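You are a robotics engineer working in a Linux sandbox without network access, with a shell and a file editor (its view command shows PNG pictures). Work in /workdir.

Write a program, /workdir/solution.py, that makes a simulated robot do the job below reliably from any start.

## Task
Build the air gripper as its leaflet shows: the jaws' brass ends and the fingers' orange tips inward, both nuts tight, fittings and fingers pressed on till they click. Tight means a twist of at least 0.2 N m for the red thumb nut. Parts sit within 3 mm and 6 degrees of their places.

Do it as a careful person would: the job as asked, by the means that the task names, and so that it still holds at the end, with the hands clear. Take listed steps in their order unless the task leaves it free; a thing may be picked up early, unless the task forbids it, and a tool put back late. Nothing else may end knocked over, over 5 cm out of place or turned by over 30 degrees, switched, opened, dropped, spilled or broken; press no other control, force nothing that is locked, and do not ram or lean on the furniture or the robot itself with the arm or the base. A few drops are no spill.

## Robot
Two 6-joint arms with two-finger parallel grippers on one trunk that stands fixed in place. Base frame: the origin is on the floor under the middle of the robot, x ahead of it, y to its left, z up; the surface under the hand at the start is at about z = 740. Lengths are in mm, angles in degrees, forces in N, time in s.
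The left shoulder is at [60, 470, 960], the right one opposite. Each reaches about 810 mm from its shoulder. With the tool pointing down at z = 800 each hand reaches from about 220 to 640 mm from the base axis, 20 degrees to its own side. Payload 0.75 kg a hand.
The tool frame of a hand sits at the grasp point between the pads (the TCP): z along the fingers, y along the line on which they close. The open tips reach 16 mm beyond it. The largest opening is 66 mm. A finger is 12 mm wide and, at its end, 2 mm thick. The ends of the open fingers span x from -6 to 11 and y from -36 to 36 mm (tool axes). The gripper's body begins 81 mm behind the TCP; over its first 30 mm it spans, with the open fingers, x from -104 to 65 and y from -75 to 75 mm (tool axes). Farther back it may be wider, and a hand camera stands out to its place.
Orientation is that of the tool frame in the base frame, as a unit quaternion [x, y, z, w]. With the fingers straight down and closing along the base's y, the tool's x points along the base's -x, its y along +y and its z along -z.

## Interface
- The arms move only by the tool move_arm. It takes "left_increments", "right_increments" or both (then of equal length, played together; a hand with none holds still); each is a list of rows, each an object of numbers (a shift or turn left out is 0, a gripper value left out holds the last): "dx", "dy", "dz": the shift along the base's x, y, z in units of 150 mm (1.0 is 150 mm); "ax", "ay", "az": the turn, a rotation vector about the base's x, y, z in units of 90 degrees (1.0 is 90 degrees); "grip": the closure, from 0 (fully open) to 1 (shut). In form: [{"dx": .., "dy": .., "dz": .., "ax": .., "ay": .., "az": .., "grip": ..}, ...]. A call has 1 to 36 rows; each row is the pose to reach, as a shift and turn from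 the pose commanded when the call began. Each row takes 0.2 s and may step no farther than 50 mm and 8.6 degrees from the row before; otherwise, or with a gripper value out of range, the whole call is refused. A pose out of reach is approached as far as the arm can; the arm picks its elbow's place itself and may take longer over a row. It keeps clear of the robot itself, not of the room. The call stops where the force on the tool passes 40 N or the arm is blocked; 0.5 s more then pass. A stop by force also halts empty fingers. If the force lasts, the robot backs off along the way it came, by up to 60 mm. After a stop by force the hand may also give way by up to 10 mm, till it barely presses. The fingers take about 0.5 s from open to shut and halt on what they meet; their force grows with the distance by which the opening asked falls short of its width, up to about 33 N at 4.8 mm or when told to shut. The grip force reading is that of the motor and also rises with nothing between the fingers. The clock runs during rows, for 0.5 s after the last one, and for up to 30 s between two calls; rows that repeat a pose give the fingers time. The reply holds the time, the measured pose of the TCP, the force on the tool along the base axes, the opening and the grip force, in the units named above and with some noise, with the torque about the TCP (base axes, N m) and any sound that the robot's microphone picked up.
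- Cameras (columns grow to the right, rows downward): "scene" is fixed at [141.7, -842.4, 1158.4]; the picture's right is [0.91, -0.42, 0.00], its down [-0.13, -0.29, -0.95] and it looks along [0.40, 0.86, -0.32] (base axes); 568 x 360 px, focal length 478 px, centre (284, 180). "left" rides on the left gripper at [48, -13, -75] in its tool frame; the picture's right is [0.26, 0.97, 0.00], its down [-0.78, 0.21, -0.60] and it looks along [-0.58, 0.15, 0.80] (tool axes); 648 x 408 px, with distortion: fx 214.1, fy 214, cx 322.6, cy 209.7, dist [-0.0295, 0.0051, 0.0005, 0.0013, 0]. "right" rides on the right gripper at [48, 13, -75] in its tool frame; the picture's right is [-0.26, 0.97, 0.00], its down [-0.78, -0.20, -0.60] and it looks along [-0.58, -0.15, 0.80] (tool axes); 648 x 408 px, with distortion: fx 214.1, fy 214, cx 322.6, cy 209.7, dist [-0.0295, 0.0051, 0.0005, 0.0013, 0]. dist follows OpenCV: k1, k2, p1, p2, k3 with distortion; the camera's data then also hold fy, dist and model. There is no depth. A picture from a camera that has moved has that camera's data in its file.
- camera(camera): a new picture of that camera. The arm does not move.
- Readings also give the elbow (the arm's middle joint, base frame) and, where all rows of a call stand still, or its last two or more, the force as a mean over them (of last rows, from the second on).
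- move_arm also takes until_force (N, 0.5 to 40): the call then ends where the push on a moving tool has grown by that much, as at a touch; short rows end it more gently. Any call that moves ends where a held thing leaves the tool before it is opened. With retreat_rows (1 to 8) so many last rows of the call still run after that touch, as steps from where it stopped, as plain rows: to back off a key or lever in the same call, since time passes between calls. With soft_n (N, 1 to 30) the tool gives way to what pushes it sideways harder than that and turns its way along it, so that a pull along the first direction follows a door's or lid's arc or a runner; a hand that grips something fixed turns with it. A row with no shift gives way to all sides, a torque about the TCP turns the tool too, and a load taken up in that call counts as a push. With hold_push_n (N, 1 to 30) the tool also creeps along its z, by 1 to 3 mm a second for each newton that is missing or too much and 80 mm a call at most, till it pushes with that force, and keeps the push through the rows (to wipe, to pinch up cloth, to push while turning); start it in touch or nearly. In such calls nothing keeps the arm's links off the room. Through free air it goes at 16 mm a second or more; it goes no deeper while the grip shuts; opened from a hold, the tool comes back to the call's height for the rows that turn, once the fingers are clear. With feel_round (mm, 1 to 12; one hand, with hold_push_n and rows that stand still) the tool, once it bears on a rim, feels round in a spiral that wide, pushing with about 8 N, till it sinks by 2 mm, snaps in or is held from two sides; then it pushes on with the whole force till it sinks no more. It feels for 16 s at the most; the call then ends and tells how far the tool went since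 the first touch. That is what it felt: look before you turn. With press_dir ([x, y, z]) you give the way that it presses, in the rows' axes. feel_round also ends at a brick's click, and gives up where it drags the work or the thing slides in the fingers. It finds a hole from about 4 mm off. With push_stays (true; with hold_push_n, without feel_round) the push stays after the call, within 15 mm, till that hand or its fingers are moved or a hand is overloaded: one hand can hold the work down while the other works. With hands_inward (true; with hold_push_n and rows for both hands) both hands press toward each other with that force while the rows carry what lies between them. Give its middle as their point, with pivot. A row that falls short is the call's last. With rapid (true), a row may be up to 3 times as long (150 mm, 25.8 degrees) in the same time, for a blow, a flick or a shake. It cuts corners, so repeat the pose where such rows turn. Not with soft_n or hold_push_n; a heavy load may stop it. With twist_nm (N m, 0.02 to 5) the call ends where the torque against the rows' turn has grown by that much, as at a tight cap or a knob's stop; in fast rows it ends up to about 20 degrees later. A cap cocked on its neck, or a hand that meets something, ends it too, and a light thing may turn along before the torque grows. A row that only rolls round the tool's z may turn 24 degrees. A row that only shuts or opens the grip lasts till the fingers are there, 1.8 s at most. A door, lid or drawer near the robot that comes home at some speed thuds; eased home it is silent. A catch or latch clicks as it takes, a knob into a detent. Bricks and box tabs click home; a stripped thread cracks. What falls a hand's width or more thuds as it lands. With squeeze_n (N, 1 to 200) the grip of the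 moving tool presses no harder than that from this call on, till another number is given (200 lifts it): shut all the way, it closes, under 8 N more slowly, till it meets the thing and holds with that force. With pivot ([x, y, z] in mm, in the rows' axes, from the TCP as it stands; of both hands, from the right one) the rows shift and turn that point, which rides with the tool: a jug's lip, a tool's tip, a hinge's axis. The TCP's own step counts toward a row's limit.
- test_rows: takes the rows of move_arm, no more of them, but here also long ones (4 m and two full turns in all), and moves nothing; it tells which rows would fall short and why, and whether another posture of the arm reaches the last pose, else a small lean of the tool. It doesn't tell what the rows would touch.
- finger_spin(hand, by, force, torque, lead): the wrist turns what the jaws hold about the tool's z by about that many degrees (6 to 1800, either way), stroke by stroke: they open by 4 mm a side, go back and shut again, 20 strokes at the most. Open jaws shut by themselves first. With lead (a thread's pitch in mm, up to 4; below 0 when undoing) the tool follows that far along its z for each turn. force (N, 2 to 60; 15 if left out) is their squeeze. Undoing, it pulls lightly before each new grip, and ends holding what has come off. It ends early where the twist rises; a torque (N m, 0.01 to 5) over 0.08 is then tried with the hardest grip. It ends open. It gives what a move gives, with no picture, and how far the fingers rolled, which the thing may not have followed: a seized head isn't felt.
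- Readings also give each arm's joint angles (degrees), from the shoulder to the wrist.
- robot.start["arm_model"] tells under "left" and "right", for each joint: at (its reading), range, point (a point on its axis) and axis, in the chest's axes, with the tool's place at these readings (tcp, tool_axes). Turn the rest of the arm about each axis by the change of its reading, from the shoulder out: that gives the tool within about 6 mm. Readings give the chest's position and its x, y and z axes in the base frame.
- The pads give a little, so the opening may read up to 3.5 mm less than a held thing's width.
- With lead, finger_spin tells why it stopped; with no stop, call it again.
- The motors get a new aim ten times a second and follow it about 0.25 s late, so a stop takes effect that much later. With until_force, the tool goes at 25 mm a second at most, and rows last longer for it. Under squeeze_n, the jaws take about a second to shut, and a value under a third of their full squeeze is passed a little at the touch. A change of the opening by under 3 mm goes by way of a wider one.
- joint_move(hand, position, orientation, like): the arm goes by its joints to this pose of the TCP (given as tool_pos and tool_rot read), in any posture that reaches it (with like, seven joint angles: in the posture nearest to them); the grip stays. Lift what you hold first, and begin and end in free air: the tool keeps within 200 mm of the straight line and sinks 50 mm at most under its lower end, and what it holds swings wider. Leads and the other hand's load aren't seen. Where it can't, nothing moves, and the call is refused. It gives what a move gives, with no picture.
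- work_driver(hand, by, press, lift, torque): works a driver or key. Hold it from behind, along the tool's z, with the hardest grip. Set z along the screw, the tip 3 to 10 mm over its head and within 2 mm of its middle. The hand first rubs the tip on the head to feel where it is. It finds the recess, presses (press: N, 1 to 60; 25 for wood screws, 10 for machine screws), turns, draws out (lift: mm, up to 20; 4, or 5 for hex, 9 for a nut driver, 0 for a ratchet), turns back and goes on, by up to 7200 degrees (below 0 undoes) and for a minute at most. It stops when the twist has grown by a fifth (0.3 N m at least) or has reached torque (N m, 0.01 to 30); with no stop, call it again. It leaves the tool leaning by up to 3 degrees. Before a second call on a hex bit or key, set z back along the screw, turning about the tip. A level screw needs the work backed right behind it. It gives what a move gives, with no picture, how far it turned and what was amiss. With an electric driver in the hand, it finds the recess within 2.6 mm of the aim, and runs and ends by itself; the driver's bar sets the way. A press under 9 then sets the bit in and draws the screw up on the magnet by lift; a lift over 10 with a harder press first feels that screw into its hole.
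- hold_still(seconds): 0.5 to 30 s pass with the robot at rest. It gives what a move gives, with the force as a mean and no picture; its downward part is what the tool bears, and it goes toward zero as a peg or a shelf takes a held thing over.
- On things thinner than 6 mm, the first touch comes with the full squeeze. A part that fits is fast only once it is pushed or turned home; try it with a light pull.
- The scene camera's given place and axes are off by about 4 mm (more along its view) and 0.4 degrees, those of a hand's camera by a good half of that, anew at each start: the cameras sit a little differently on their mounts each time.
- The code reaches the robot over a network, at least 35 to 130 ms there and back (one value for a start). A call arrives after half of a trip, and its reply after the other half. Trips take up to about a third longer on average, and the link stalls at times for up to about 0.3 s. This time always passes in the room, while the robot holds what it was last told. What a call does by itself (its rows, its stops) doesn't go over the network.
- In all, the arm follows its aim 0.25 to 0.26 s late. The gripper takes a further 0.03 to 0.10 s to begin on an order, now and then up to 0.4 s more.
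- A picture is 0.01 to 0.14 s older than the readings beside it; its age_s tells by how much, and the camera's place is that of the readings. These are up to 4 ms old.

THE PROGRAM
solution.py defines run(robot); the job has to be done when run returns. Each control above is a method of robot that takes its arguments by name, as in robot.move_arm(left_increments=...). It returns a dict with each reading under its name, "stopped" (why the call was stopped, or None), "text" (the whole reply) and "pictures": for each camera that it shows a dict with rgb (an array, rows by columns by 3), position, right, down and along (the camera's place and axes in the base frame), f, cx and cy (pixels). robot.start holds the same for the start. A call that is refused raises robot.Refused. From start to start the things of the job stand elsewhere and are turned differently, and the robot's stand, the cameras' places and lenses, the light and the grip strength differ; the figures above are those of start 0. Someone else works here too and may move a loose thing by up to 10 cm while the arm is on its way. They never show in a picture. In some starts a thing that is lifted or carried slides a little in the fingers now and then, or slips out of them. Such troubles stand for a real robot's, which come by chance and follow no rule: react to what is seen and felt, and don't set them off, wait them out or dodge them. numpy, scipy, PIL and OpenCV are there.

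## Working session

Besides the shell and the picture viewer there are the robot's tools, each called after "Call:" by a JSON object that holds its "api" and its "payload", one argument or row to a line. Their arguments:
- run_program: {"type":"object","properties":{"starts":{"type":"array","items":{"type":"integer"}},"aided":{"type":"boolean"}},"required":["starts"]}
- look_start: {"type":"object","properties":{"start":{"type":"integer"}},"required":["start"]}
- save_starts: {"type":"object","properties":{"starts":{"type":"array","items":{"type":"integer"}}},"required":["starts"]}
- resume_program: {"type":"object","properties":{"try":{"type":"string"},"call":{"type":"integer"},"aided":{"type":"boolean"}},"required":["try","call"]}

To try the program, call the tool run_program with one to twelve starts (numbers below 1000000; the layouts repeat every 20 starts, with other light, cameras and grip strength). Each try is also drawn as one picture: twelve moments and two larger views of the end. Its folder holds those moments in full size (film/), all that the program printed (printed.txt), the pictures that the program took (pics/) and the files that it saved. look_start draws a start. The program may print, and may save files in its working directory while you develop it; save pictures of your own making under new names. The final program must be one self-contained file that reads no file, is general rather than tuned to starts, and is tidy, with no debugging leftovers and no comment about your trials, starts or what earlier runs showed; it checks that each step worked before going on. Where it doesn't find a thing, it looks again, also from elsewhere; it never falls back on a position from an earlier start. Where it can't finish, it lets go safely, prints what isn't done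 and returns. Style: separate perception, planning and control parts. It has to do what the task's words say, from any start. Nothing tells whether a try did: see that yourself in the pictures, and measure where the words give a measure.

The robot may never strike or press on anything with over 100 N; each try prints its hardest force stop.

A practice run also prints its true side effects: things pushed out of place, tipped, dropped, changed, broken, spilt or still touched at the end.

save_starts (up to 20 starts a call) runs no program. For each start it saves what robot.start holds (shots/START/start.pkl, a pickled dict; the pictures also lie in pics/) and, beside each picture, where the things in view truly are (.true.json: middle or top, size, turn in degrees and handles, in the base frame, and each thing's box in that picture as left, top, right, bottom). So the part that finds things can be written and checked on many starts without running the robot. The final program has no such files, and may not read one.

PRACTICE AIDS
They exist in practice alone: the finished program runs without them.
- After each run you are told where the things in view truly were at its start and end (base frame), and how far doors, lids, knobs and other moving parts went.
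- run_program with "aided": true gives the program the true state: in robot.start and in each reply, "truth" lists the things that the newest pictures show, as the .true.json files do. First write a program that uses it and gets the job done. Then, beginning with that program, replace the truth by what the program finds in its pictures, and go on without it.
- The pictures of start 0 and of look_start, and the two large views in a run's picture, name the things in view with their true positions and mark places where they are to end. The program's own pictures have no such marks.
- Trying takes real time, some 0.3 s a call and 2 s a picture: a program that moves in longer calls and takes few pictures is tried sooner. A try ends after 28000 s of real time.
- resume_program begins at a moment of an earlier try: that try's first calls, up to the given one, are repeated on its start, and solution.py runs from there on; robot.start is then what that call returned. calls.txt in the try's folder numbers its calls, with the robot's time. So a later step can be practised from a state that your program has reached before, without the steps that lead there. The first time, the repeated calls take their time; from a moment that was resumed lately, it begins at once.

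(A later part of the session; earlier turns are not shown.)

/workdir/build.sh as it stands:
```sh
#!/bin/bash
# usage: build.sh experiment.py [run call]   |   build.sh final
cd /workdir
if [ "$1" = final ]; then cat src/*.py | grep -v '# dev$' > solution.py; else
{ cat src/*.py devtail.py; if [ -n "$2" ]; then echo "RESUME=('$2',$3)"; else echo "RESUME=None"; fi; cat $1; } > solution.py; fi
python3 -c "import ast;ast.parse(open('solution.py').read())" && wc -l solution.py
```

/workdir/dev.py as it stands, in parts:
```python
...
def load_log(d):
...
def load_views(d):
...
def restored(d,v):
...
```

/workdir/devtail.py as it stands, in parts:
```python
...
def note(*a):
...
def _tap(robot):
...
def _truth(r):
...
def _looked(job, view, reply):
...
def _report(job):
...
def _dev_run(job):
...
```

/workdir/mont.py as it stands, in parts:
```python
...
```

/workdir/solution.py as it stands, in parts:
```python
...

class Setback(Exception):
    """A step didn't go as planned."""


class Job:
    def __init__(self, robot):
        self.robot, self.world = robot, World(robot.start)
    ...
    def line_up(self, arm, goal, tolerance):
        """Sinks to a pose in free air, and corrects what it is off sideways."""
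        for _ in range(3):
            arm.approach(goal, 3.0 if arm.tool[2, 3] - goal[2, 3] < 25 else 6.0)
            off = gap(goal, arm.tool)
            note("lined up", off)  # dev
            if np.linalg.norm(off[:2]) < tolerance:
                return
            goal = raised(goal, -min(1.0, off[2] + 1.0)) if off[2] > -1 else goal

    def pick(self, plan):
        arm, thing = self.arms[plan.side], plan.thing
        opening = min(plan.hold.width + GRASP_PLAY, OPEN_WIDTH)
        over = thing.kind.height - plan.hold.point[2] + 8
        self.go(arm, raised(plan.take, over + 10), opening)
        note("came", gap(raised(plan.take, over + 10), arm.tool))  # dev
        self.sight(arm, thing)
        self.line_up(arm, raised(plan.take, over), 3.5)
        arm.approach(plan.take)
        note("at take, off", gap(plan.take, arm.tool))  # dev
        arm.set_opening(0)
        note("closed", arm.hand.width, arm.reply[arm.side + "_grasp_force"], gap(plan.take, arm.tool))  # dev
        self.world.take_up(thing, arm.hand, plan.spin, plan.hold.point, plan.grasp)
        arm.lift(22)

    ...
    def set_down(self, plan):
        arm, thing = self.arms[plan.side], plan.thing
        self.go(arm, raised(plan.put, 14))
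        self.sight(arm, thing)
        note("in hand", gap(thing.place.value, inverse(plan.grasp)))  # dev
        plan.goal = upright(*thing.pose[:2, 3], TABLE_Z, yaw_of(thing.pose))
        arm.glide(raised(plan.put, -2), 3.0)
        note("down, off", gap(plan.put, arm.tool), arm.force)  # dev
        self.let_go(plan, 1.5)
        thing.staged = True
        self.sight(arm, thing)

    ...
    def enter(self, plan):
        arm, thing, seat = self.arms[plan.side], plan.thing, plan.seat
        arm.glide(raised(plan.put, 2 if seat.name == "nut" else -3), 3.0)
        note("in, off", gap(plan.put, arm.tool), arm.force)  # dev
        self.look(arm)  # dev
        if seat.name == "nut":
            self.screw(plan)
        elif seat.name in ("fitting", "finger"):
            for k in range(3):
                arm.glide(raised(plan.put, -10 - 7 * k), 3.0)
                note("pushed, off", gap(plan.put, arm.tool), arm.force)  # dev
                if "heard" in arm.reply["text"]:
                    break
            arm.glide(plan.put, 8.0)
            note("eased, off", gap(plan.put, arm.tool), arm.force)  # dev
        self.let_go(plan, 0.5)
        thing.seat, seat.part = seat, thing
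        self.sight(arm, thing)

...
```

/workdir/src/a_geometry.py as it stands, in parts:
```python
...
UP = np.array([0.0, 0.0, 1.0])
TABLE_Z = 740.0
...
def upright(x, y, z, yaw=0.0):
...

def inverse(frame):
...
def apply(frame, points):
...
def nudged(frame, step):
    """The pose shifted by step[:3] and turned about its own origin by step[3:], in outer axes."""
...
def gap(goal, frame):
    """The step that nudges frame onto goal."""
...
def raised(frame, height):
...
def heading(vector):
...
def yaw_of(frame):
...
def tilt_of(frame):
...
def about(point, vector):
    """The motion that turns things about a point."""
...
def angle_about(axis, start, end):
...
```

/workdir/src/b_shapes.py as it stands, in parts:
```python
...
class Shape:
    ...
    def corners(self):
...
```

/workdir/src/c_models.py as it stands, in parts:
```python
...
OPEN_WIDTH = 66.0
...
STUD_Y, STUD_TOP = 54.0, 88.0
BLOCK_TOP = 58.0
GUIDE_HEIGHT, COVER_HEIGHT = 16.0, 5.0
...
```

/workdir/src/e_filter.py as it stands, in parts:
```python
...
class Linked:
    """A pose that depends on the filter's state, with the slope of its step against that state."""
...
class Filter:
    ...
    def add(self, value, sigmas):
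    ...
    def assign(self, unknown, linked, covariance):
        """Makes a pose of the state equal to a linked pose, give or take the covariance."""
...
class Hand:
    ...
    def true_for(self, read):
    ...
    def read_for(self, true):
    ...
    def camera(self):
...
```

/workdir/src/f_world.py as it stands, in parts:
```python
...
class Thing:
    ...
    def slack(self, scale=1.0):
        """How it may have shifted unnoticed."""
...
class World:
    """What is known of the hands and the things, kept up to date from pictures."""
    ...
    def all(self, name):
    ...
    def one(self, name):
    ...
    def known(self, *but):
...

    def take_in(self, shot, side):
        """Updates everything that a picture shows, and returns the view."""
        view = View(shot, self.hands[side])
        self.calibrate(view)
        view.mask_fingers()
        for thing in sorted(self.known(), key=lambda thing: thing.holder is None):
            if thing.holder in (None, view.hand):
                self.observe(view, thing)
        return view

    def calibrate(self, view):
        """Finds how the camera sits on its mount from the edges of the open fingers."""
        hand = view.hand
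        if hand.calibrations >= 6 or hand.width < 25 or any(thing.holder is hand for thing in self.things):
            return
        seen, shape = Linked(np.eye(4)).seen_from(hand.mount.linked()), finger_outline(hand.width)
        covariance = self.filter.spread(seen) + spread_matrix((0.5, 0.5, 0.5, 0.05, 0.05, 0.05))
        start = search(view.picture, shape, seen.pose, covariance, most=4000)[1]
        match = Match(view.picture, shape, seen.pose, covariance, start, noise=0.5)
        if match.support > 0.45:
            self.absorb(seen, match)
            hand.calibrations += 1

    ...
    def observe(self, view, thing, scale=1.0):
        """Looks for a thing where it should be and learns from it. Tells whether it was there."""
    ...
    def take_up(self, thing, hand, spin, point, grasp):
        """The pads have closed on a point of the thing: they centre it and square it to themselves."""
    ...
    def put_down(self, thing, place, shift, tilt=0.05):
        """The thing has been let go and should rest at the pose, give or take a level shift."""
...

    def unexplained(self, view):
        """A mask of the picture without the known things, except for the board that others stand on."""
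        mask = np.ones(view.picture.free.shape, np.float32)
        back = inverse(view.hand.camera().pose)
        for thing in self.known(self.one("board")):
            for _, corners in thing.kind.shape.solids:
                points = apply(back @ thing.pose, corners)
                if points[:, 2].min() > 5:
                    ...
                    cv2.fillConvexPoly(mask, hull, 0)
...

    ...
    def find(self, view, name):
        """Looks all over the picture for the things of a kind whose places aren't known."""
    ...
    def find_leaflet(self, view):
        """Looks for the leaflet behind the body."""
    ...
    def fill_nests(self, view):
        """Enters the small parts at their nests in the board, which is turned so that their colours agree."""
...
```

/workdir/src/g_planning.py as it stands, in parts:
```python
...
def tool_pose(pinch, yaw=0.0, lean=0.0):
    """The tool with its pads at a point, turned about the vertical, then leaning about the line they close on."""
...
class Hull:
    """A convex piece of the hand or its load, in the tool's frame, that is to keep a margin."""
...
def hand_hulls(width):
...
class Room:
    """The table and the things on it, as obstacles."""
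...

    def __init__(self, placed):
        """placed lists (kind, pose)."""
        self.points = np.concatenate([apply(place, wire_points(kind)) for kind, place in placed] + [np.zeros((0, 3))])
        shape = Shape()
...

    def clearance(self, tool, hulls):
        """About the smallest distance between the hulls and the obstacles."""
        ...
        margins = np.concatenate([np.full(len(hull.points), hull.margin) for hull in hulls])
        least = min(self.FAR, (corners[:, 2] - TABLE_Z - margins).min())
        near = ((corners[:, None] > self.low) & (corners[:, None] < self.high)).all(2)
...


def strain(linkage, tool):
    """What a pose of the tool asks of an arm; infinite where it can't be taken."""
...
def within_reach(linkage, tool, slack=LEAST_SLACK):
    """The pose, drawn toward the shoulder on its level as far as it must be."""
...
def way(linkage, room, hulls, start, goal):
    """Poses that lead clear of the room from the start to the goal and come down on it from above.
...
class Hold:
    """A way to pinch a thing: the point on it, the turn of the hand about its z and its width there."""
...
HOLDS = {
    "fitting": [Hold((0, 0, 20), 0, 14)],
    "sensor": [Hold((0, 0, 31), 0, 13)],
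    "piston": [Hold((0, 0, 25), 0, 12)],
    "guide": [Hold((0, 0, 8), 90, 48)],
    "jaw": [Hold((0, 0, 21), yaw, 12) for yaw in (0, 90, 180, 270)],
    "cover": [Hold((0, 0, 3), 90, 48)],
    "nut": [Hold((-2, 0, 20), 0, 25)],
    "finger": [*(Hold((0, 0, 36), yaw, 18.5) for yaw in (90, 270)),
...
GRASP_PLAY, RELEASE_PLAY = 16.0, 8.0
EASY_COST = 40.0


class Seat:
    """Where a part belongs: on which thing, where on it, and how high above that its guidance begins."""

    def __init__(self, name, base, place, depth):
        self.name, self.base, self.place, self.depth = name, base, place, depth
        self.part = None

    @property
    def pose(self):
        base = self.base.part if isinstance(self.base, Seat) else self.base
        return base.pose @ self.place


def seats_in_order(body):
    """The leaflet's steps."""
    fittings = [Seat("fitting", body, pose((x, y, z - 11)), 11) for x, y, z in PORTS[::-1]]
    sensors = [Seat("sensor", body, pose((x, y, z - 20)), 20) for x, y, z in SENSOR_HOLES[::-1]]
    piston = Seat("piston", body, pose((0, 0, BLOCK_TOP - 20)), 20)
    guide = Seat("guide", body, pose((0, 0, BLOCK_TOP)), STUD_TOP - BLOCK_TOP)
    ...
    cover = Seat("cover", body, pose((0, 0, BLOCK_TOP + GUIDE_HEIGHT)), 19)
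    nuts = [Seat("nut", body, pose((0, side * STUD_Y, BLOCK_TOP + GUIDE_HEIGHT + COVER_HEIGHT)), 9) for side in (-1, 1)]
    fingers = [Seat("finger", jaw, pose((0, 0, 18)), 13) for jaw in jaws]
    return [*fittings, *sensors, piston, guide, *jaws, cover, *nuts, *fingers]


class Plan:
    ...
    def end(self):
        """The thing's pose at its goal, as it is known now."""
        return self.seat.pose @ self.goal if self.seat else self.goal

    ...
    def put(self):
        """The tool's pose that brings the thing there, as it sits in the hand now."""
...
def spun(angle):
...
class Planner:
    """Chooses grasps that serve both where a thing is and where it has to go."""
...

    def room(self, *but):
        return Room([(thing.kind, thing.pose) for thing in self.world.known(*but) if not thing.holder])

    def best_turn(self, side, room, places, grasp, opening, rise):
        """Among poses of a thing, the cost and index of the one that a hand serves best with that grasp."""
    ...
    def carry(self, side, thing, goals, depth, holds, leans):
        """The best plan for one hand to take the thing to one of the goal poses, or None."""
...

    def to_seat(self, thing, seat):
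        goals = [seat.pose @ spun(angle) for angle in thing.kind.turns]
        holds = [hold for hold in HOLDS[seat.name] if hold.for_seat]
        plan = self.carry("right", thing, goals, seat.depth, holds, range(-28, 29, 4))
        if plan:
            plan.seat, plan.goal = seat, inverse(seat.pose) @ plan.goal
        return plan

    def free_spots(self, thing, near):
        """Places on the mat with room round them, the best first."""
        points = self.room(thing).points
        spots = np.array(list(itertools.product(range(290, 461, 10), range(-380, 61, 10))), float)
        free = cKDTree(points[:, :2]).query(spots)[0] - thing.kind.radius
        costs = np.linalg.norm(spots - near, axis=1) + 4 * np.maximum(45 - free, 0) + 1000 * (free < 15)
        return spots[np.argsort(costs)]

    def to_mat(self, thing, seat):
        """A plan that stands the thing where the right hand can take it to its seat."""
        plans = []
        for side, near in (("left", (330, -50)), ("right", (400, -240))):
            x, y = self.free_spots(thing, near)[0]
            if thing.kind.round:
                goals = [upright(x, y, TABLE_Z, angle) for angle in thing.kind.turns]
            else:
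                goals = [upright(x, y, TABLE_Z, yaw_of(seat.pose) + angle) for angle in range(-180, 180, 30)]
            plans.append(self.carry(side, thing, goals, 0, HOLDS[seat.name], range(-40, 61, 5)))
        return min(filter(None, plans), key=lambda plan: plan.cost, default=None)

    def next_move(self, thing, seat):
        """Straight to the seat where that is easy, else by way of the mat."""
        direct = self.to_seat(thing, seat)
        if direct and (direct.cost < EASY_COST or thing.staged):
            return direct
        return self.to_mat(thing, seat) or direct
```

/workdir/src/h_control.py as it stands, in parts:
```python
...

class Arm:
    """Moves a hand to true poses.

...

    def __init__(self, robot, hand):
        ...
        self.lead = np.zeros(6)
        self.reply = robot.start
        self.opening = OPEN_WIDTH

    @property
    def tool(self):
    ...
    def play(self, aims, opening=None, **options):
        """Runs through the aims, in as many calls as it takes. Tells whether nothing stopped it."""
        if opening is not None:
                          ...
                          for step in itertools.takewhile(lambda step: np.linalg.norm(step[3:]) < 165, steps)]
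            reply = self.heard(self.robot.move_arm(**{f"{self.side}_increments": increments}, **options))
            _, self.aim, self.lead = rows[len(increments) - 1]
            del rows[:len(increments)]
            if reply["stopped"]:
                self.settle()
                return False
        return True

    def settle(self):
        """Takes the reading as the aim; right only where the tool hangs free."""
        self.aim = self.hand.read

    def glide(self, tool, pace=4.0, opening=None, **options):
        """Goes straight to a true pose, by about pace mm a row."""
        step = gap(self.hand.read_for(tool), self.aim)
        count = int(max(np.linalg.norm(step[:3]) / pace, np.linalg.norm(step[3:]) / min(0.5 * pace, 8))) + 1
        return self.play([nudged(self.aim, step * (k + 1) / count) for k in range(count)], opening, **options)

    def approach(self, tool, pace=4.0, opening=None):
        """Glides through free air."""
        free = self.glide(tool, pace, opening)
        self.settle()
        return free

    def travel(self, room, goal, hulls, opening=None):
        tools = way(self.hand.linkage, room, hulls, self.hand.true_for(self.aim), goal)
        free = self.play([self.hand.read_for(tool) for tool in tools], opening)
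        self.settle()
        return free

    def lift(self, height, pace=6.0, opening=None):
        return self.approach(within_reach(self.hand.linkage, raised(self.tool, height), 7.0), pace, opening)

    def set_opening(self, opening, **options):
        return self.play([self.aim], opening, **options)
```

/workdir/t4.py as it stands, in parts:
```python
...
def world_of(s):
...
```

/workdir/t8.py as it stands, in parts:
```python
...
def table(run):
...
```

```bash
cd /workdir; cat > t11.py <<'E'
from dev import *
L=load_log('011_start0')
for e in L[1:]:
    if 'heard' in e[2]['text'] or e[2]['stopped']:
        print({k:v for k,v in e[2].items() if k not in('text','truth') and 'left' not in k and 'chest' not in k}); print()
for v in load_views('011_start4')[:14]:
    W,view=restored('011_start4',v); print(v['call'],W.one('body').pose[:3,3],yaw_of(W.one('body').pose))
E
python3 t11.py | cut -c1-700; python3 vw.py 011_start4 2.5 90 28 34 36 -39 50 52
```

```text
{'stopped': 'stopped in row 5 (right hand): the force on the tool passed its limit at 40 N (the readings are from after the stop); the commanded pose is now the measured one', 'time': 255.5, 'right_tool_pos': [534.6, -181.7, 853.2], 'right_tool_rot': [0.923, -0.348, -0.161, -0.028], 'right_ft_force': [-10.9, -6.3, -5.0], 'right_torque': [-0.07, 0.31, 0.15], 'right_grip_width': 23.9, 'right_grasp_force': 32.5, 'right_joint angles': [25.7, 59.6, 0.0, 33.8, 15.6, 97.0, -112.5], 'right_elbow': [319.0, -342.9, 1060.3], "right joints allow a turn about the tool's z of": [280.0, -60.0], 'stops so far': '1, the hardest at 40 N', 'stopped in row 5 (right hand)': 'the force on the tool passed its limi

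{'stopped': 'stopped in row 9 (right hand): the torque grew by the amount asked; the commanded pose is now the measured one', 'time': 387.9, 'right_tool_pos': [522.2, -76.3, 834.8], 'right_tool_rot': [-0.405, 0.885, 0.104, 0.204], 'right_ft_force': [-0.2, 0.6, -5.1], 'right_torque': [-0.07, -0.16, -0.07], 'right_grip_width': 21.6, 'right_grasp_force': 33.2, 'right_joint angles': [38.6, 42.9, 0.0, 71.9, 8.9, 39.8, -16.2], 'right_elbow': [254.8, -316.7, 1140.4], "right joints allow a turn about the tool's z of": [190.0, -160.0], 'stops so far': '1, the hardest at 40 N', 'stopped in row 9 (right hand)': 'the torque grew by the amount asked; the commanded pose is now the measured one', 'pictures

{'stopped': None, 'time': 438.8, 'right_tool_pos': [526.0, -102.6, 868.7], 'right_tool_rot': [-0.691, 0.711, 0.1, 0.082], 'right_ft_force': [6.9, 3.9, 11.9], 'right_torque': [-0.31, 0.29, 0.06], 'right_grip_width': 17.8, 'right_grasp_force': 33.4, 'right_joint angles': [33.9, 50.6, 0.0, 47.6, 13.4, 74.8, -57.2], 'right_elbow': [287.6, -321.2, 1102.3], "right joints allow a turn about the tool's z of": [230.0, -110.0], 'heard': 'snap', 'stops so far': '1, the hardest at 40 N', 'pictures': {}}

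{'stopped': None, 'time': 493.4, 'right_tool_pos': [525.7, -146.0, 869.4], 'right_tool_rot': [-0.701, 0.712, 0.025, 0.011], 'right_ft_force': [-8.3, -5.1, 5.6], 'right_torque': [-0.11, 0.06, -0.04], 'right_grip_width': 18.0, 'right_grasp_force': 32.7, 'right_joint angles': [33.7, 49.9, 0.0, 47.6, 3.1, 82.0, -55.9], 'right_elbow': [282.7, -320.9, 1105.6], "right joints allow a turn about the tool's z of": [230.0, -120.0], 'heard': 'snap', 'stops so far': '1, the hardest at 40 N', 'pictures': {}}

3 [0. 0. 0.] 0.0
6 [0. 0. 0.] 0.0
8 [ 524.1 -120.7  739.9] 0.11392620465337
10 [ 525.2 -120.3  739.9] 0.2497928837864357
12 [ 524.8 -120.7  739.8] 0.18458447325715102
15 [ 525.6 -120.9  739.8] 0.031021371786816705
21 [ 525.4 -120.5  739.8] 0.03914004432193688
25 [ 525.9 -119.8  739.8] 0.04596842173958751
28 [ 525.9 -120.1  739.9] 0.09411601227088073
34 [ 525.8 -120.3  739.9] 0.09867338342862467
36 [ 525.9 -120.3  739.9] 0.10163747668483186
39 [ 525.9 -120.3  739.9] 0.10430792442459456
42 [ 525.9 -120.3  739.9] 0.11007250306611431
44 [ 525.9 -120.3  739.9] 0.13007013662804462
```

View /workdir/v/a.png

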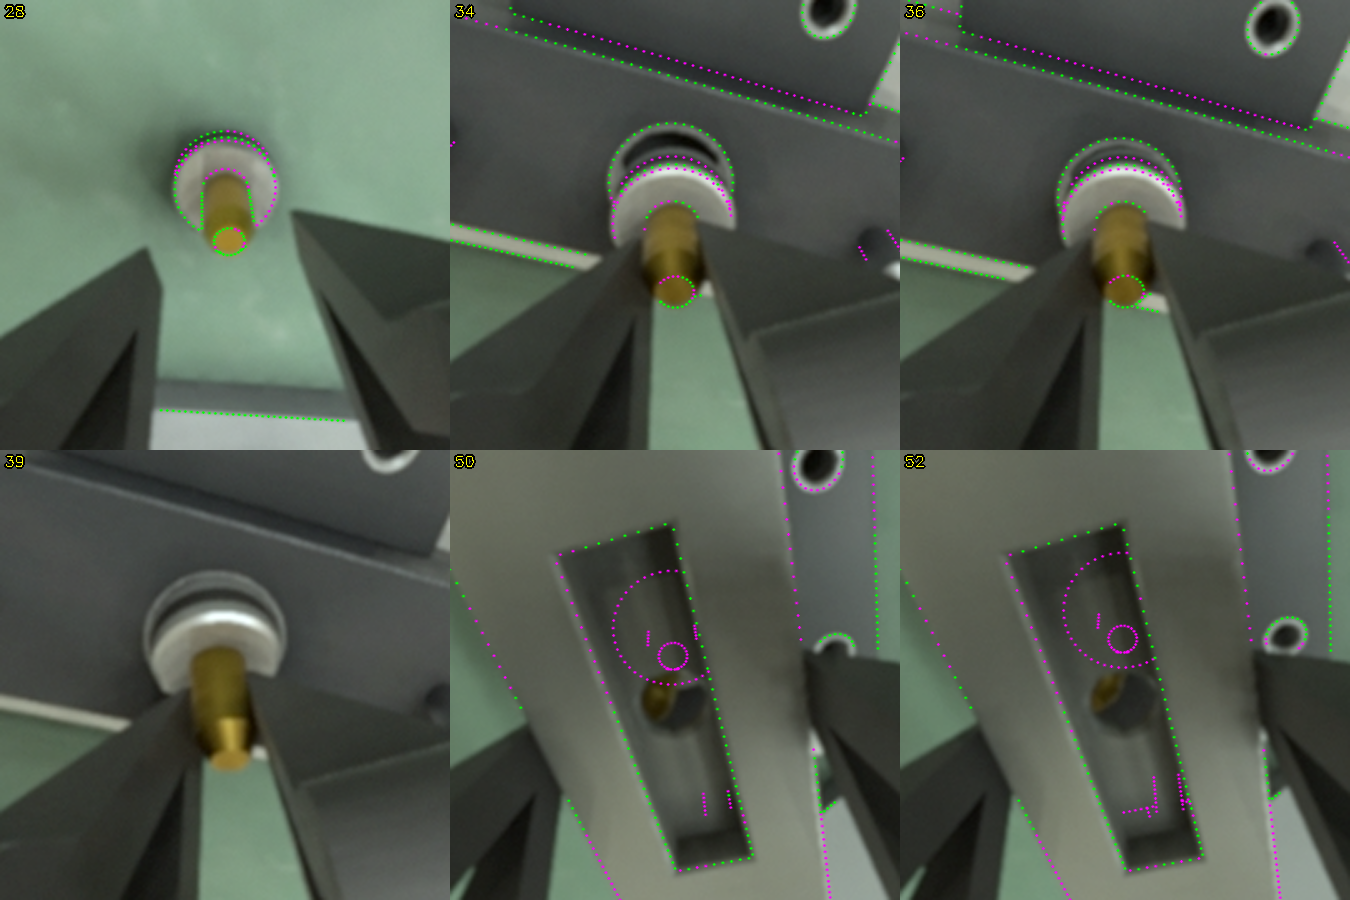

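```bash
cd /workdir; cp -r src old/src_011; python3 - <<'E'
import re
p='src/g_planning.py'; s=open(p).read()
s=s.replace('''    def __init__(self, placed):
        """placed lists (kind, pose)."""
''','''    def __init__(self, placed, floor=TABLE_Z):
        """placed lists (kind, pose)."""
        self.floor = floor
''').replace("(corners[:, 2] - TABLE_Z - margins).min())","(corners[:, 2] - self.floor - margins).min())")
s=s.replace('''    "piston": [Hold((0, 0, 25), 0, 12)],''','''    "piston": [Hold((0, 0, 19), 0, 12)],''')
s=s.replace('''    "nut": [Hold((-2, 0, 20), 0, 25)],''','''    "nut": [Hold((-2, 0, 19), 0, 25)],''')
s=s.replace('''    """Where a part belongs: on which thing, where on it, and how high above that its guidance begins."""

    def __init__(self, name, base, place, depth):
        self.name, self.base, self.place, self.depth = name, base, place, depth
        self.part = None
''','''    """Where a part belongs: on which thing and where on it.

    Its guidance begins at depth above that place. The hand brings it down to the height short, from
    where it falls or is screwed home.
    """

    def __init__(self, name, base, place, depth, short=0.0, clicks=False):
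        self.name, self.base, self.place = name, base, place
        self.depth, self.short, self.clicks = depth, short, clicks
        self.part = None
''')
s=s.replace("pose((x, y, z - 11)), 11) for","pose((x, y, z - 11)), 11, clicks=True) for")
s=s.replace("pose((0, 0, BLOCK_TOP - 20)), 20)","pose((0, 0, BLOCK_TOP - 20)), 20, short=7)")
s=s.replace('''    nuts = [Seat("nut", body, pose((0, side * STUD_Y, BLOCK_TOP + GUIDE_HEIGHT + COVER_HEIGHT)), 9) for side in (-1, 1)]
    fingers = [Seat("finger", jaw, pose((0, 0, 18)), 13) for jaw in jaws]''','''    nuts = [Seat("nut", body, pose((0, side * STUD_Y, BLOCK_TOP + GUIDE_HEIGHT + COVER_HEIGHT)), 9, short=THREAD_LENGTH)
            for side in (-1, 1)]
    fingers = [Seat("finger", jaw, pose((0, 0, 18)), 13, clicks=True) for jaw in jaws]''')
s=s.replace("EASY_COST = 40.0\n","EASY_COST = 40.0\nTHREAD_LENGTH, THREAD_PITCH = 7.4, 1.25\n")
s=s.replace('''    def room(self, *but):
        return Room([(thing.kind, thing.pose) for thing in self.world.known(*but) if not thing.holder])
''','''    def room(self, *but, floor=TABLE_Z):
        return Room([(thing.kind, thing.pose) for thing in self.world.known(*but) if not thing.holder], floor)
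''')
i=s.index("    def to_seat(self")
s=s[:i]+'''    def to_seat(self, thing, seat):
        goals = [raised(seat.pose, seat.short) @ spun(angle) for angle in thing.kind.turns]
        holds = [hold for hold in HOLDS[seat.name] if hold.for_seat]
        leans = range(0 if seat.name == "nut" else -28, 29, 4)
        plan = self.carry("right", thing, goals, seat.depth - seat.short, holds, leans)
        if plan:
            plan.seat, plan.goal = seat, inverse(raised(seat.pose, seat.short)) @ plan.goal
        return plan

    def mat_goals(self, side, thing, yaw):
        """Poses for the thing on a place of the mat that has room round it and suits the right hand."""
        points = self.room(thing).points
        spots = np.array(list(itertools.product(range(290, 461, 10), range(-380, 61, 10))), float)
        free = cKDTree(points[:, :2]).query(spots)[0] - thing.kind.radius
        costs = np.linalg.norm(spots - STAGES[side], axis=1) + 4 * np.maximum(45 - free, 0) + 1000 * (free < 15)
        x, y = spots[costs.argmin()]
        return [upright(x, y, TABLE_Z, yaw + angle) for angle in range(-180, 180, 15 if thing.kind.round else 30)]

    def to_mat(self, thing, seat):
        """A plan that stands the thing where the right hand can take it to its seat."""
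        plans = [self.carry(side, thing, self.mat_goals(side, thing, yaw_of(seat.pose)), 0, HOLDS[seat.name], range(-40, 61, 5))
                 for side in STAGES]
        return min(filter(None, plans), key=lambda plan: plan.cost, default=None)

    def next_move(self, thing, seat):
        """Straight to the seat where that is easy, else by way of the mat."""
        direct = self.to_seat(thing, seat)
        if direct and (direct.cost < EASY_COST or thing.staged):
            return direct
        return self.to_mat(thing, seat) or direct

    def suits(self, plan):
        """Whether the hand can still finish a plan, with the thing as it now sits in the fingers."""
        opening = plan.hold.width + RELEASE_PLAY
        return (np.isfinite(strain(self.world.hands[plan.side].linkage, plan.put))
                and self.room().clearance(plan.put, hand_hulls(opening)) > -1.5)

    def divert(self, plan):
        """Changes a plan so that the held thing goes to the mat. Tells whether there is a way."""
        goals = self.mat_goals(plan.side, plan.thing, 0.0)
        grasp = inverse(plan.thing.place.value)
        index = self.best_turn(plan.side, self.room(), goals, grasp, plan.hold.width + RELEASE_PLAY, 15)[1]
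        if index is not None:
            plan.seat, plan.goal = None, goals[index]
        return index is not None

    def arc(self, tool, axis, sense, most=300):
        """Poses by which the right hand swings about an upright axis as far as it easily can."""
        hand, tools = self.world.hands["right"], []
        for angle in np.arange(ARC_STEP, most + 1, ARC_STEP):
            swung = about(axis, (0, 0, sense * angle)) @ tool
            read = hand.read_for(swung)
            if strain(hand.linkage, read) > 30 or hand.linkage.slack(read) < ARC_SLACK:
                break
            tools.append(swung)
        return tools

    def winding_grasp(self, seat, height):
        """The hand at a nut of that height over its seat, wound back for the longest clockwise stroke."""
        axis = raised(seat.pose, height)[:3, 3]
        outward = heading(axis - self.world.hands["right"].linkage.shoulder)
        options = []
        for lean in range(0, 27, 2):
            middle = pose(axis) @ spun(outward) @ tool_pose(HOLDS["nut"][0].point - 2 * UP, 0, lean)
            tools = [middle] + self.arc(middle, axis, 1, 144)
            options.append((ARC_STEP * len(tools) - 1.5 * lean, tools[-1]))
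        return max(options, key=lambda option: option[0])[1]
'''
s=s.replace('''        return self.seat.pose @ self.goal if self.seat else self.goal''','''        return raised(self.seat.pose, self.seat.short) @ self.goal if self.seat else self.goal''')
s=s.replace("EASY_COST = 40.0\n",'EASY_COST = 40.0\nSTAGES = {"left": (330, -50), "right": (400, -240)}\nARC_STEP, ARC_SLACK = 8, 26.0\n')
open(p,'w').write(s)

p='src/h_control.py'; s=open(p).read()
s=s.replace('''class Arm:
''','''class Setback(Exception):
    """A step didn't go as planned; it may be tried again."""


class Arm:
''',1)
s=s.replace('''    @property
    def twist(self):
        return self.reply[f"{self.side}_torque"][2]

    @property
    def force(self):
        return np.array(self.reply[f"{self.side}_ft_force"])

    def heard(self, reply):
        self.reply = reply
''','''    @property  # dev
    def twist(self):  # dev
        return self.reply[f"{self.side}_torque"][2]  # dev

    @property  # dev
    def force(self):  # dev
        return np.array(self.reply[f"{self.side}_ft_force"])  # dev

    def take_in(self, reply):
        self.reply = reply  # dev
        self.clicked |= "snap" in reply.get("heard", "") or "click" in reply.get("heard", "")
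''').replace("self.heard(self.robot","self.take_in(self.robot")
s=s.replace('''        self.reply = robot.start
        self.opening = OPEN_WIDTH
''','''        self.reply = robot.start  # dev
        self.opening = OPEN_WIDTH
        self.clicked = False
''')
i=s.index("            if reply[\"stopped\"]:")
s=s[:i]+'''            if reply["stopped"]:
                self.lead = np.zeros(6)
                self.settle()
                if "torque grew" in reply["stopped"]:
                    return False
                raise Setback(reply["stopped"])
        return True

    def settle(self):
        """Takes the reading as the aim; right only where the tool hangs free."""
        self.aim = self.hand.read

    def follow(self, tools, opening=None, **options):
        """Runs through true poses, after the fingers have gone to the opening if one is given."""
        aims = [self.aim] * (opening is not None) + [self.hand.read_for(tool) for tool in tools]
        return self.play(aims, opening, **options)

    def glide(self, tool, pace=4.0, opening=None):
        """Goes straight to a true pose, by about pace mm a row."""
        step = gap(self.hand.read_for(tool), self.aim)
        count = int(max(np.linalg.norm(step[:3]) / pace, np.linalg.norm(step[3:]) / min(0.5 * pace, 8))) + 1
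        self.play([nudged(self.aim, step * (k + 1) / count) for k in range(count)], opening)

    def approach(self, tool, pace=4.0, opening=None):
        """Glides through free air."""
        self.glide(tool, pace, opening)
        self.settle()

    def travel(self, room, goal, hulls, opening=None):
        tools = way(self.hand.linkage, room, hulls, self.hand.true_for(self.aim), goal)
        self.play([self.hand.read_for(tool) for tool in tools], opening)
        self.settle()

    def lift(self, height, pace=6.0, opening=None):
        self.approach(within_reach(self.hand.linkage, raised(self.tool, height), 7.0), pace, opening)

    def set_opening(self, opening):
        self.play([self.aim], opening)
'''
s=s.replace('''Runs through the aims, in as many calls as it takes. Tells whether nothing stopped it.''','''Runs through the aims, in as many calls as it takes. Returns False if the twist asked for stopped it.''')
open(p,'w').write(s)
E
cat > src/i_job.py <<'E'


# ======================================================================================
# Control: the job
# ======================================================================================

PARKS = {"left": tool_pose((270, 300, 980)), "right": tool_pose((320, -330, 960))}
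LOOKOUTS = {
    "left": [((400, 110, 925), 0), ((330, 130, 925), 0), ((480, 130, 925), 30)],
    "right": [((420, -130, 925), 0), ((400, -300, 925), 0), ((560, -300, 925), 0), ((540, -230, 925), 60),
              ((560, -340, 900), -50), ((600, -260, 900), 20), ((330, -220, 925), -40)],
}
TRAVEL_FLOOR = TABLE_Z + 40
MOST_CARRIES, MOST_STROKES = 8, 45
TIGHT_TWIST = 0.3


class Unfinished(Exception):
    """The job can't go on."""


class Job:
    def __init__(self, robot):
        self.robot, self.world = robot, World(robot.start)
        self.planner = Planner(self.world)
        self.arms = {side: Arm(robot, hand) for side, hand in self.world.hands.items()}
        self.seats = seats_in_order(self.world.one("body"))
        self.parked = set()

    # Looking and getting about

    def look(self, arm):
        reply = self.robot.camera(camera=arm.side)
        view = self.world.take_in(reply["pictures"][arm.side], arm.side)
        _looked(self, view, reply)  # dev
        return view

    def sight(self, arm, thing):
        """Takes a picture and tells whether the thing is about where it should be."""
        view = self.look(arm)
        return thing in view.seen or self.world.observe(view, thing, 4.0)

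    def hulls(self, arm, opening=None):
        load = self.world.held_by(arm.hand)
        hulls = hand_hulls(round(opening or arm.hand.width))
        return hulls + [Hull(apply(load.place.value, load.kind.corners))] if load else hulls

    def park(self, arm):
        if arm.side not in self.parked:
            arm.travel(self.planner.room(floor=TRAVEL_FLOOR), PARKS[arm.side], self.hulls(arm))
            self.parked.add(arm.side)

    def go(self, arm, goal, opening=None):
        for other in self.arms.values():
            if other is not arm:
                self.park(other)
        self.parked.discard(arm.side)
        goal = within_reach(arm.hand.linkage, goal)
        arm.travel(self.planner.room(floor=TRAVEL_FLOOR), goal, self.hulls(arm, opening), opening)

    def look_from(self, side, spot, yaw):
        self.go(self.arms[side], tool_pose(spot, yaw), OPEN_WIDTH)
        return self.look(self.arms[side])

    def survey(self):
        world = self.world
        for spot, yaw in LOOKOUTS["left"]:
            view = self.look_from("left", spot, yaw)
            world.find(view, "board")
            if world.one("board").known:
                world.fill_nests(view)
                break
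        for number, (spot, yaw) in enumerate(LOOKOUTS["right"]):
            view = self.look_from("right", spot, yaw)
            world.find(view, "body")
            world.find_leaflet(view)
            for name in ("guide", "cover", *(("finger", "jaw") if number > 0 else ())):
                world.find(view, name)
            if all(thing.known for thing in world.things):
                break
        _report(self)  # dev
        if not world.one("body").known:
            raise Unfinished("the body wasn't found")

    def seek(self, thing):
        """Looks for a thing: where it was last, round that place, then all over the table."""
        last = thing.pose[:2, 3] if thing.pose[2, 3] > 0 else np.array([500.0, -200])
        near = [(("left" if y > 0 else "right"), (x - 20, y, 885), yaw)
                for (x, y), yaw in zip(last + [(0, 0), (-80, 0), (70, -60), (50, 70)], (0, 0, -30, 50))]
        far = [(side, spot, yaw) for side in LOOKOUTS for spot, yaw in LOOKOUTS[side]]
        for lookout in near + sorted(far, key=lambda lookout: np.linalg.norm(lookout[1][:2] - last)):
            self.world.find(self.look_from(*lookout), thing.kind.name)
            if thing.known:
                note("FOUND", thing.kind.name, thing.pose[:3, 3], yaw_of(thing.pose), tilt_of(thing.pose), thing.support)  # dev
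                return

    # Taking and putting

    def line_up(self, arm, goal, tolerance):
        """Sinks to a pose in free air, and corrects what it is off sideways."""
        for _ in range(3):
            arm.approach(goal, 3.0 if arm.tool[2, 3] - goal[2, 3] < 25 else 6.0)
            off = gap(goal, arm.tool)
            note("lined up", off)  # dev
            if np.linalg.norm(off[:2]) < tolerance:
                return
            goal = raised(goal, -min(1.0, off[2] + 1.0)) if off[2] > -1 else goal

    def check_grip(self, plan):
        if not -4.5 < self.world.hands[plan.side].width - plan.hold.width < 2.5:
            raise Setback(f"the fingers don't hold the {plan.thing.kind.name}")

    def pick(self, plan):
        arm, thing = self.arms[plan.side], plan.thing
        over = plan.clearing
        planned = plan.take
        self.go(arm, raised(planned, over + 10), min(plan.hold.width + GRASP_PLAY, OPEN_WIDTH))
        if not self.sight(arm, thing):
            self.world.lose(thing)
            raise Setback(f"the {thing.kind.name} isn't where it was")
        if np.abs(gap(plan.take, planned)).max() > 10:
            raise Setback(f"the {thing.kind.name} has moved")
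        self.line_up(arm, raised(plan.take, over), 3.5)
        arm.approach(plan.take)
        note("at take, off", gap(plan.take, arm.tool))  # dev
        arm.set_opening(0)
        note("closed", arm.hand.width, arm.reply[arm.side + "_grasp_force"], gap(plan.take, arm.tool))  # dev
        self.check_grip(plan)
        self.world.take_up(thing, arm.hand, plan.spin, plan.hold.point, plan.grasp)
        arm.lift(22)

    def sight_load(self, plan):
        """Sees how the thing sits in the fingers, and whether the plan still holds."""
        self.check_grip(plan)
        seen = self.sight(self.arms[plan.side], plan.thing)
        note("in hand", seen, gap(plan.thing.place.value, inverse(plan.grasp)))  # dev

    def let_go(self, plan, place, shift):
        arm = self.arms[plan.side]
        arm.set_opening(plan.hold.width + RELEASE_PLAY)
        self.world.put_down(plan.thing, place, shift)
        arm.settle()
        arm.lift(plan.clearing + 4)

    def set_down(self, plan):
        arm, thing = self.arms[plan.side], plan.thing
        self.go(arm, raised(plan.put, 14))
        self.sight_load(plan)
        plan.goal = upright(*thing.pose[:2, 3], TABLE_Z, yaw_of(thing.pose))
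        arm.glide(raised(plan.put, -2), 3.0)
        note("down, off", gap(plan.put, arm.tool), arm.force)  # dev
        self.let_go(plan, upright(*thing.pose[:2, 3], TABLE_Z, yaw_of(thing.pose)), 1.5)
        thing.staged = True

    # Fitting the parts

    def height(self, plan):
        """How far the held part still is above where the hand is to bring it."""
        return self.arms[plan.side].tool[2, 3] - plan.put[2, 3]

    def sink(self, plan, height, stir):
        """Lowers the part to a height. If it catches, it is stirred under that light push."""
        arm = self.arms[plan.side]
        goal = raised(plan.put, height)
        arm.glide(goal, 3.0)
        note("sunk to", round(height, 1), gap(goal, arm.tool), arm.force)  # dev
        if self.height(plan) < max(height + 3.2, 3.0):
            return
        angles = np.radians(np.arange(0, 541, 36))
        arm.follow([nudged(goal, np.r_[radius * np.cos(angle), radius * np.sin(angle), 0, 0, 0, 0])
                    for angle, radius in zip(angles, stir * np.sin(angles / 3) ** 2)])
        note("STIRRED", gap(goal, arm.tool), arm.force)  # dev
        if self.height(plan) > max(height + 3.2, 3.0):
            raise Setback(f"the {plan.seat.name} catches on its way in")

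    def press_home(self, plan):
        """Pushes harder and harder until the part clicks."""
        arm = self.arms[plan.side]
        for beyond in (9, 15, 22, 30):
            if arm.clicked:
                return
            arm.glide(raised(plan.put, -beyond), 3.0)
            note("pushed, off", gap(plan.put, arm.tool), arm.force)  # dev
            if arm.clicked:
                arm.glide(raised(plan.put, -5), 8.0)
        if not arm.clicked:
            raise Setback(f"the {plan.seat.name} doesn't click")

    def insert(self, plan, attempt):
        arm, seat = self.arms[plan.side], plan.seat
        mouth = seat.depth - seat.short
        if attempt == 0 or np.abs(gap(raised(plan.put, mouth), arm.tool)[:2]).max() > 15:
            self.go(arm, raised(plan.put, mouth + 16))
            self.sight_load(plan)
        self.line_up(arm, raised(plan.put, mouth + 8), 5.0)
        self.sight_load(plan)
        if not self.planner.suits(plan):
            raise Setback(f"the {seat.name} sits badly in the fingers")
        self.line_up(arm, raised(plan.put, mouth + 4), 1.5)
        arm.clicked = False
        for height in np.linspace(mouth - 5, -3, int((mouth - 2) / 7) + 1 + (mouth > 4)):
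            self.sink(plan, height, 3.0 + attempt)
        self.check_grip(plan)
        if seat.clicks:
            self.press_home(plan)
        if seat.name == "nut":
            self.screw(plan)
        self.let_go(plan, seat.pose @ plan.goal, 0.5)
        seen = self.sight(arm, plan.thing)
        note("SEATED", seat.name, seen)  # dev
        plan.thing.seat, seat.part = seat, plan.thing

    def screw(self, plan):
        """Turns the nut that stands on its stud, stroke by stroke, till it stalls twice at the thread's end."""
        arm, seat = self.arms[plan.side], plan.seat
        axis, start = seat.pose[:3, 3], arm.hand.true_for(arm.aim)
        height, stalls = THREAD_LENGTH, 0
        for _ in range(MOST_STROKES):
            stroke = self.planner.arc(start, axis, -1)
            stalled = not arm.follow(stroke, 0, twist_nm=TIGHT_TWIST)
            turned = ARC_STEP * len(stroke) - (angle_about(UP, stroke[-1][:3, 1], arm.tool[:3, 1]) + 20) % 360 + 20
            height = max(height - THREAD_PITCH * turned / 360, 0.0)
            note("turned", round(turned), "STALLED" * stalled, "height", round(height, 1), "twist", arm.twist, arm.force, arm.hand.width, gap(stroke[-1], arm.tool))  # dev
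            stalls = stalls + 1 if stalled else 0
            if stalls > 1 and height < 1:
                _probe(self, plan, axis)  # dev
                return
            start = self.planner.winding_grasp(seat, height)
            unwound = [about(axis, (0, 0, -angle)) @ start for angle in range(0, 360, ARC_STEP)]
            here = np.argmax([tool[:3, 1] @ arm.tool[:3, 1] for tool in unwound])
            arm.follow(unwound[here::-1], plan.hold.width + 12)
            arm.settle()
            note("back", gap(start, arm.tool))  # dev
            if np.abs(gap(start, arm.tool)[:3]).max() > 3.5:
                arm.approach(start, 3.0)
        raise Unfinished("a nut doesn't get tight")

    # The whole job

    def deliver(self, plan):
        """Brings the held thing to its seat; if that fails again and again, to the mat, to be taken anew."""
        arm = self.arms[plan.side]
        for attempt in range(6):
            try:
                return self.insert(plan, attempt) if plan.seat else self.set_down(plan)
            except Setback as setback:
                note("SETBACK in deliver", setback)  # dev
                if not plan.thing.holder:
                    raise
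                self.check_grip(plan)
                arm.settle()
                arm.lift(max(plan.seat.depth - plan.seat.short + 10 - self.height(plan), 10) if plan.seat else 15)
                if attempt >= 2 or not self.planner.suits(plan):
                    self.planner.divert(plan)
        raise Unfinished(f"the {plan.thing.kind.name} can't be put down")

    def regroup(self, plan):
        """Gets an empty hand clear after a setback."""
        arm = self.arms[plan.side]
        if plan.thing.holder:
            self.world.lose(plan.thing)
        arm.set_opening(max(arm.opening, plan.hold.width + RELEASE_PLAY))
        arm.settle()
        arm.lift(30)

    def choose(self, seat):
        spare = [thing for thing in self.world.all(seat.name) if not thing.seat]
        for looked_again in (False, True):
            plans = [self.planner.next_move(thing, seat) for thing in spare if thing.known]
            if any(plans):
                return min(filter(None, plans), key=lambda plan: (not plan.seat, plan.cost))
            for thing in spare:
                if not thing.known and not looked_again:
                    self.seek(thing)
        raise Unfinished(f"no {seat.name} was found within reach")

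    def fill(self, seat):
        for _ in range(MOST_CARRIES):
            plan = self.choose(seat)
            note("PLAN", seat.name, plan.side, "lean", plan.lean, "yaw", round(yaw_of(plan.take)), "seat" if plan.seat else plan.goal[:2, 3], round(plan.cost))  # dev
            try:
                self.pick(plan)
                self.deliver(plan)
            except Setback as setback:
                note("SETBACK", setback)  # dev
                self.regroup(plan)
            if seat.part:
                return
        raise Unfinished(f"the {seat.name} doesn't go to its place")


def run(robot):
    robot = _tap(robot)  # dev
    job = Job(robot)
    return _dev_run(job)  # dev
E
python3 - <<'E'
p='/workdir/src/f_world.py'; s=open(p).read()
s=s.replace('''    def take_in(self, shot, side):''','''    def held_by(self, hand):
        return next((thing for thing in self.things if thing.holder is hand), None)

    def take_in(self, shot, side):''')
s=s.replace("or any(thing.holder is hand for thing in self.things):","or self.held_by(hand):")
s=s.replace('''    def unexplained(self, view):''','''    def lose(self, thing):
        """The thing isn't where it was believed to be; that place is kept only as a hint."""
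        self.filter.assign(thing.place, Linked(thing.pose), np.zeros((6, 6)))
        thing.holder, thing.nest, thing.known, thing.staged = None, None, False, False

    def unexplained(self, view):''')
open(p,'w').write(s)
p='/workdir/src/g_planning.py'; s=open(p).read()
s=s.replace('''    @property
    def take(self):''','''    @property
    def clearing(self):
        """How far the hand has to rise for its tips to be clear above the thing."""
        return self.thing.kind.height - self.hold.point[2] + 8

    @property
    def take(self):''')
open(p,'w').write(s)
E
cat > ex.py <<'E'
def _probe(job, plan, axis):
    arm = job.arms['right']; start = arm.hand.true_for(arm.aim)
    for a in list(range(5, 41, 5)) + list(range(50, 81, 10)):
        arm.follow([about(axis, (0, 0, -a)) @ start] * 2)
        y = [(t["yaw"], t["centre"][2]) for t in _truth(job.robot.camera(camera='right')) if "nut" in t["name"]] if a % 20 == 0 else ''
        note('probe', a, 'went', round(angle_about(UP, arm.tool[:3, 1], start[:3, 1]), 1), 'torque', arm.reply['right_torque'], y)
    arm.follow([about(axis, (0, 0, -60)) @ start])
def _experiment(job, plan):
    job.survey()
    for seat in job.seats[4:5] + job.seats[9:11]: job.fill(seat)
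E
./build.sh ex.py; python3 - <<'E'
exec(open('/workdir/t4.py').read().split("if __name__")[0])
W=world_of(0);P=Planner(W);S=seats_in_order(W.one('body'))
for seat in S[9:11]:
    t0=time.time();g=P.winding_grasp(seat,5);print(g[:3,3],180-tilt_of(g),len(P.arc(g,seat.pose[:3,3],-1))*8,time.time()-t0)
E
```

```text
2019 solution.py
[ 524.3 -174.   854. ] 0.0 296 1.3588910102844238
[525.6 -70.8 854. ] 24.0 112 0.33565759658813477
```

```bash
cd /workdir; python3 - <<'E'
p='/workdir/src/i_job.py'; s=open(p).read()
s=s.replace('''            unwound = [about(axis, (0, 0, -angle)) @ start for angle in range(0, 360, ARC_STEP)]
            here = np.argmax([tool[:3, 1] @ arm.tool[:3, 1] for tool in unwound])
            arm.follow(unwound[here::-1], plan.hold.width + 12)''','''            stroke = [start] + self.planner.arc(start, axis, -1)
            here = np.argmax([tool[:3, 1] @ arm.tool[:3, 1] for tool in stroke])
            arm.follow(stroke[here::-1], plan.hold.width + 12)''')
open(p,'w').write(s)
E
./build.sh ex.py
```

```text
2019 solution.py
```

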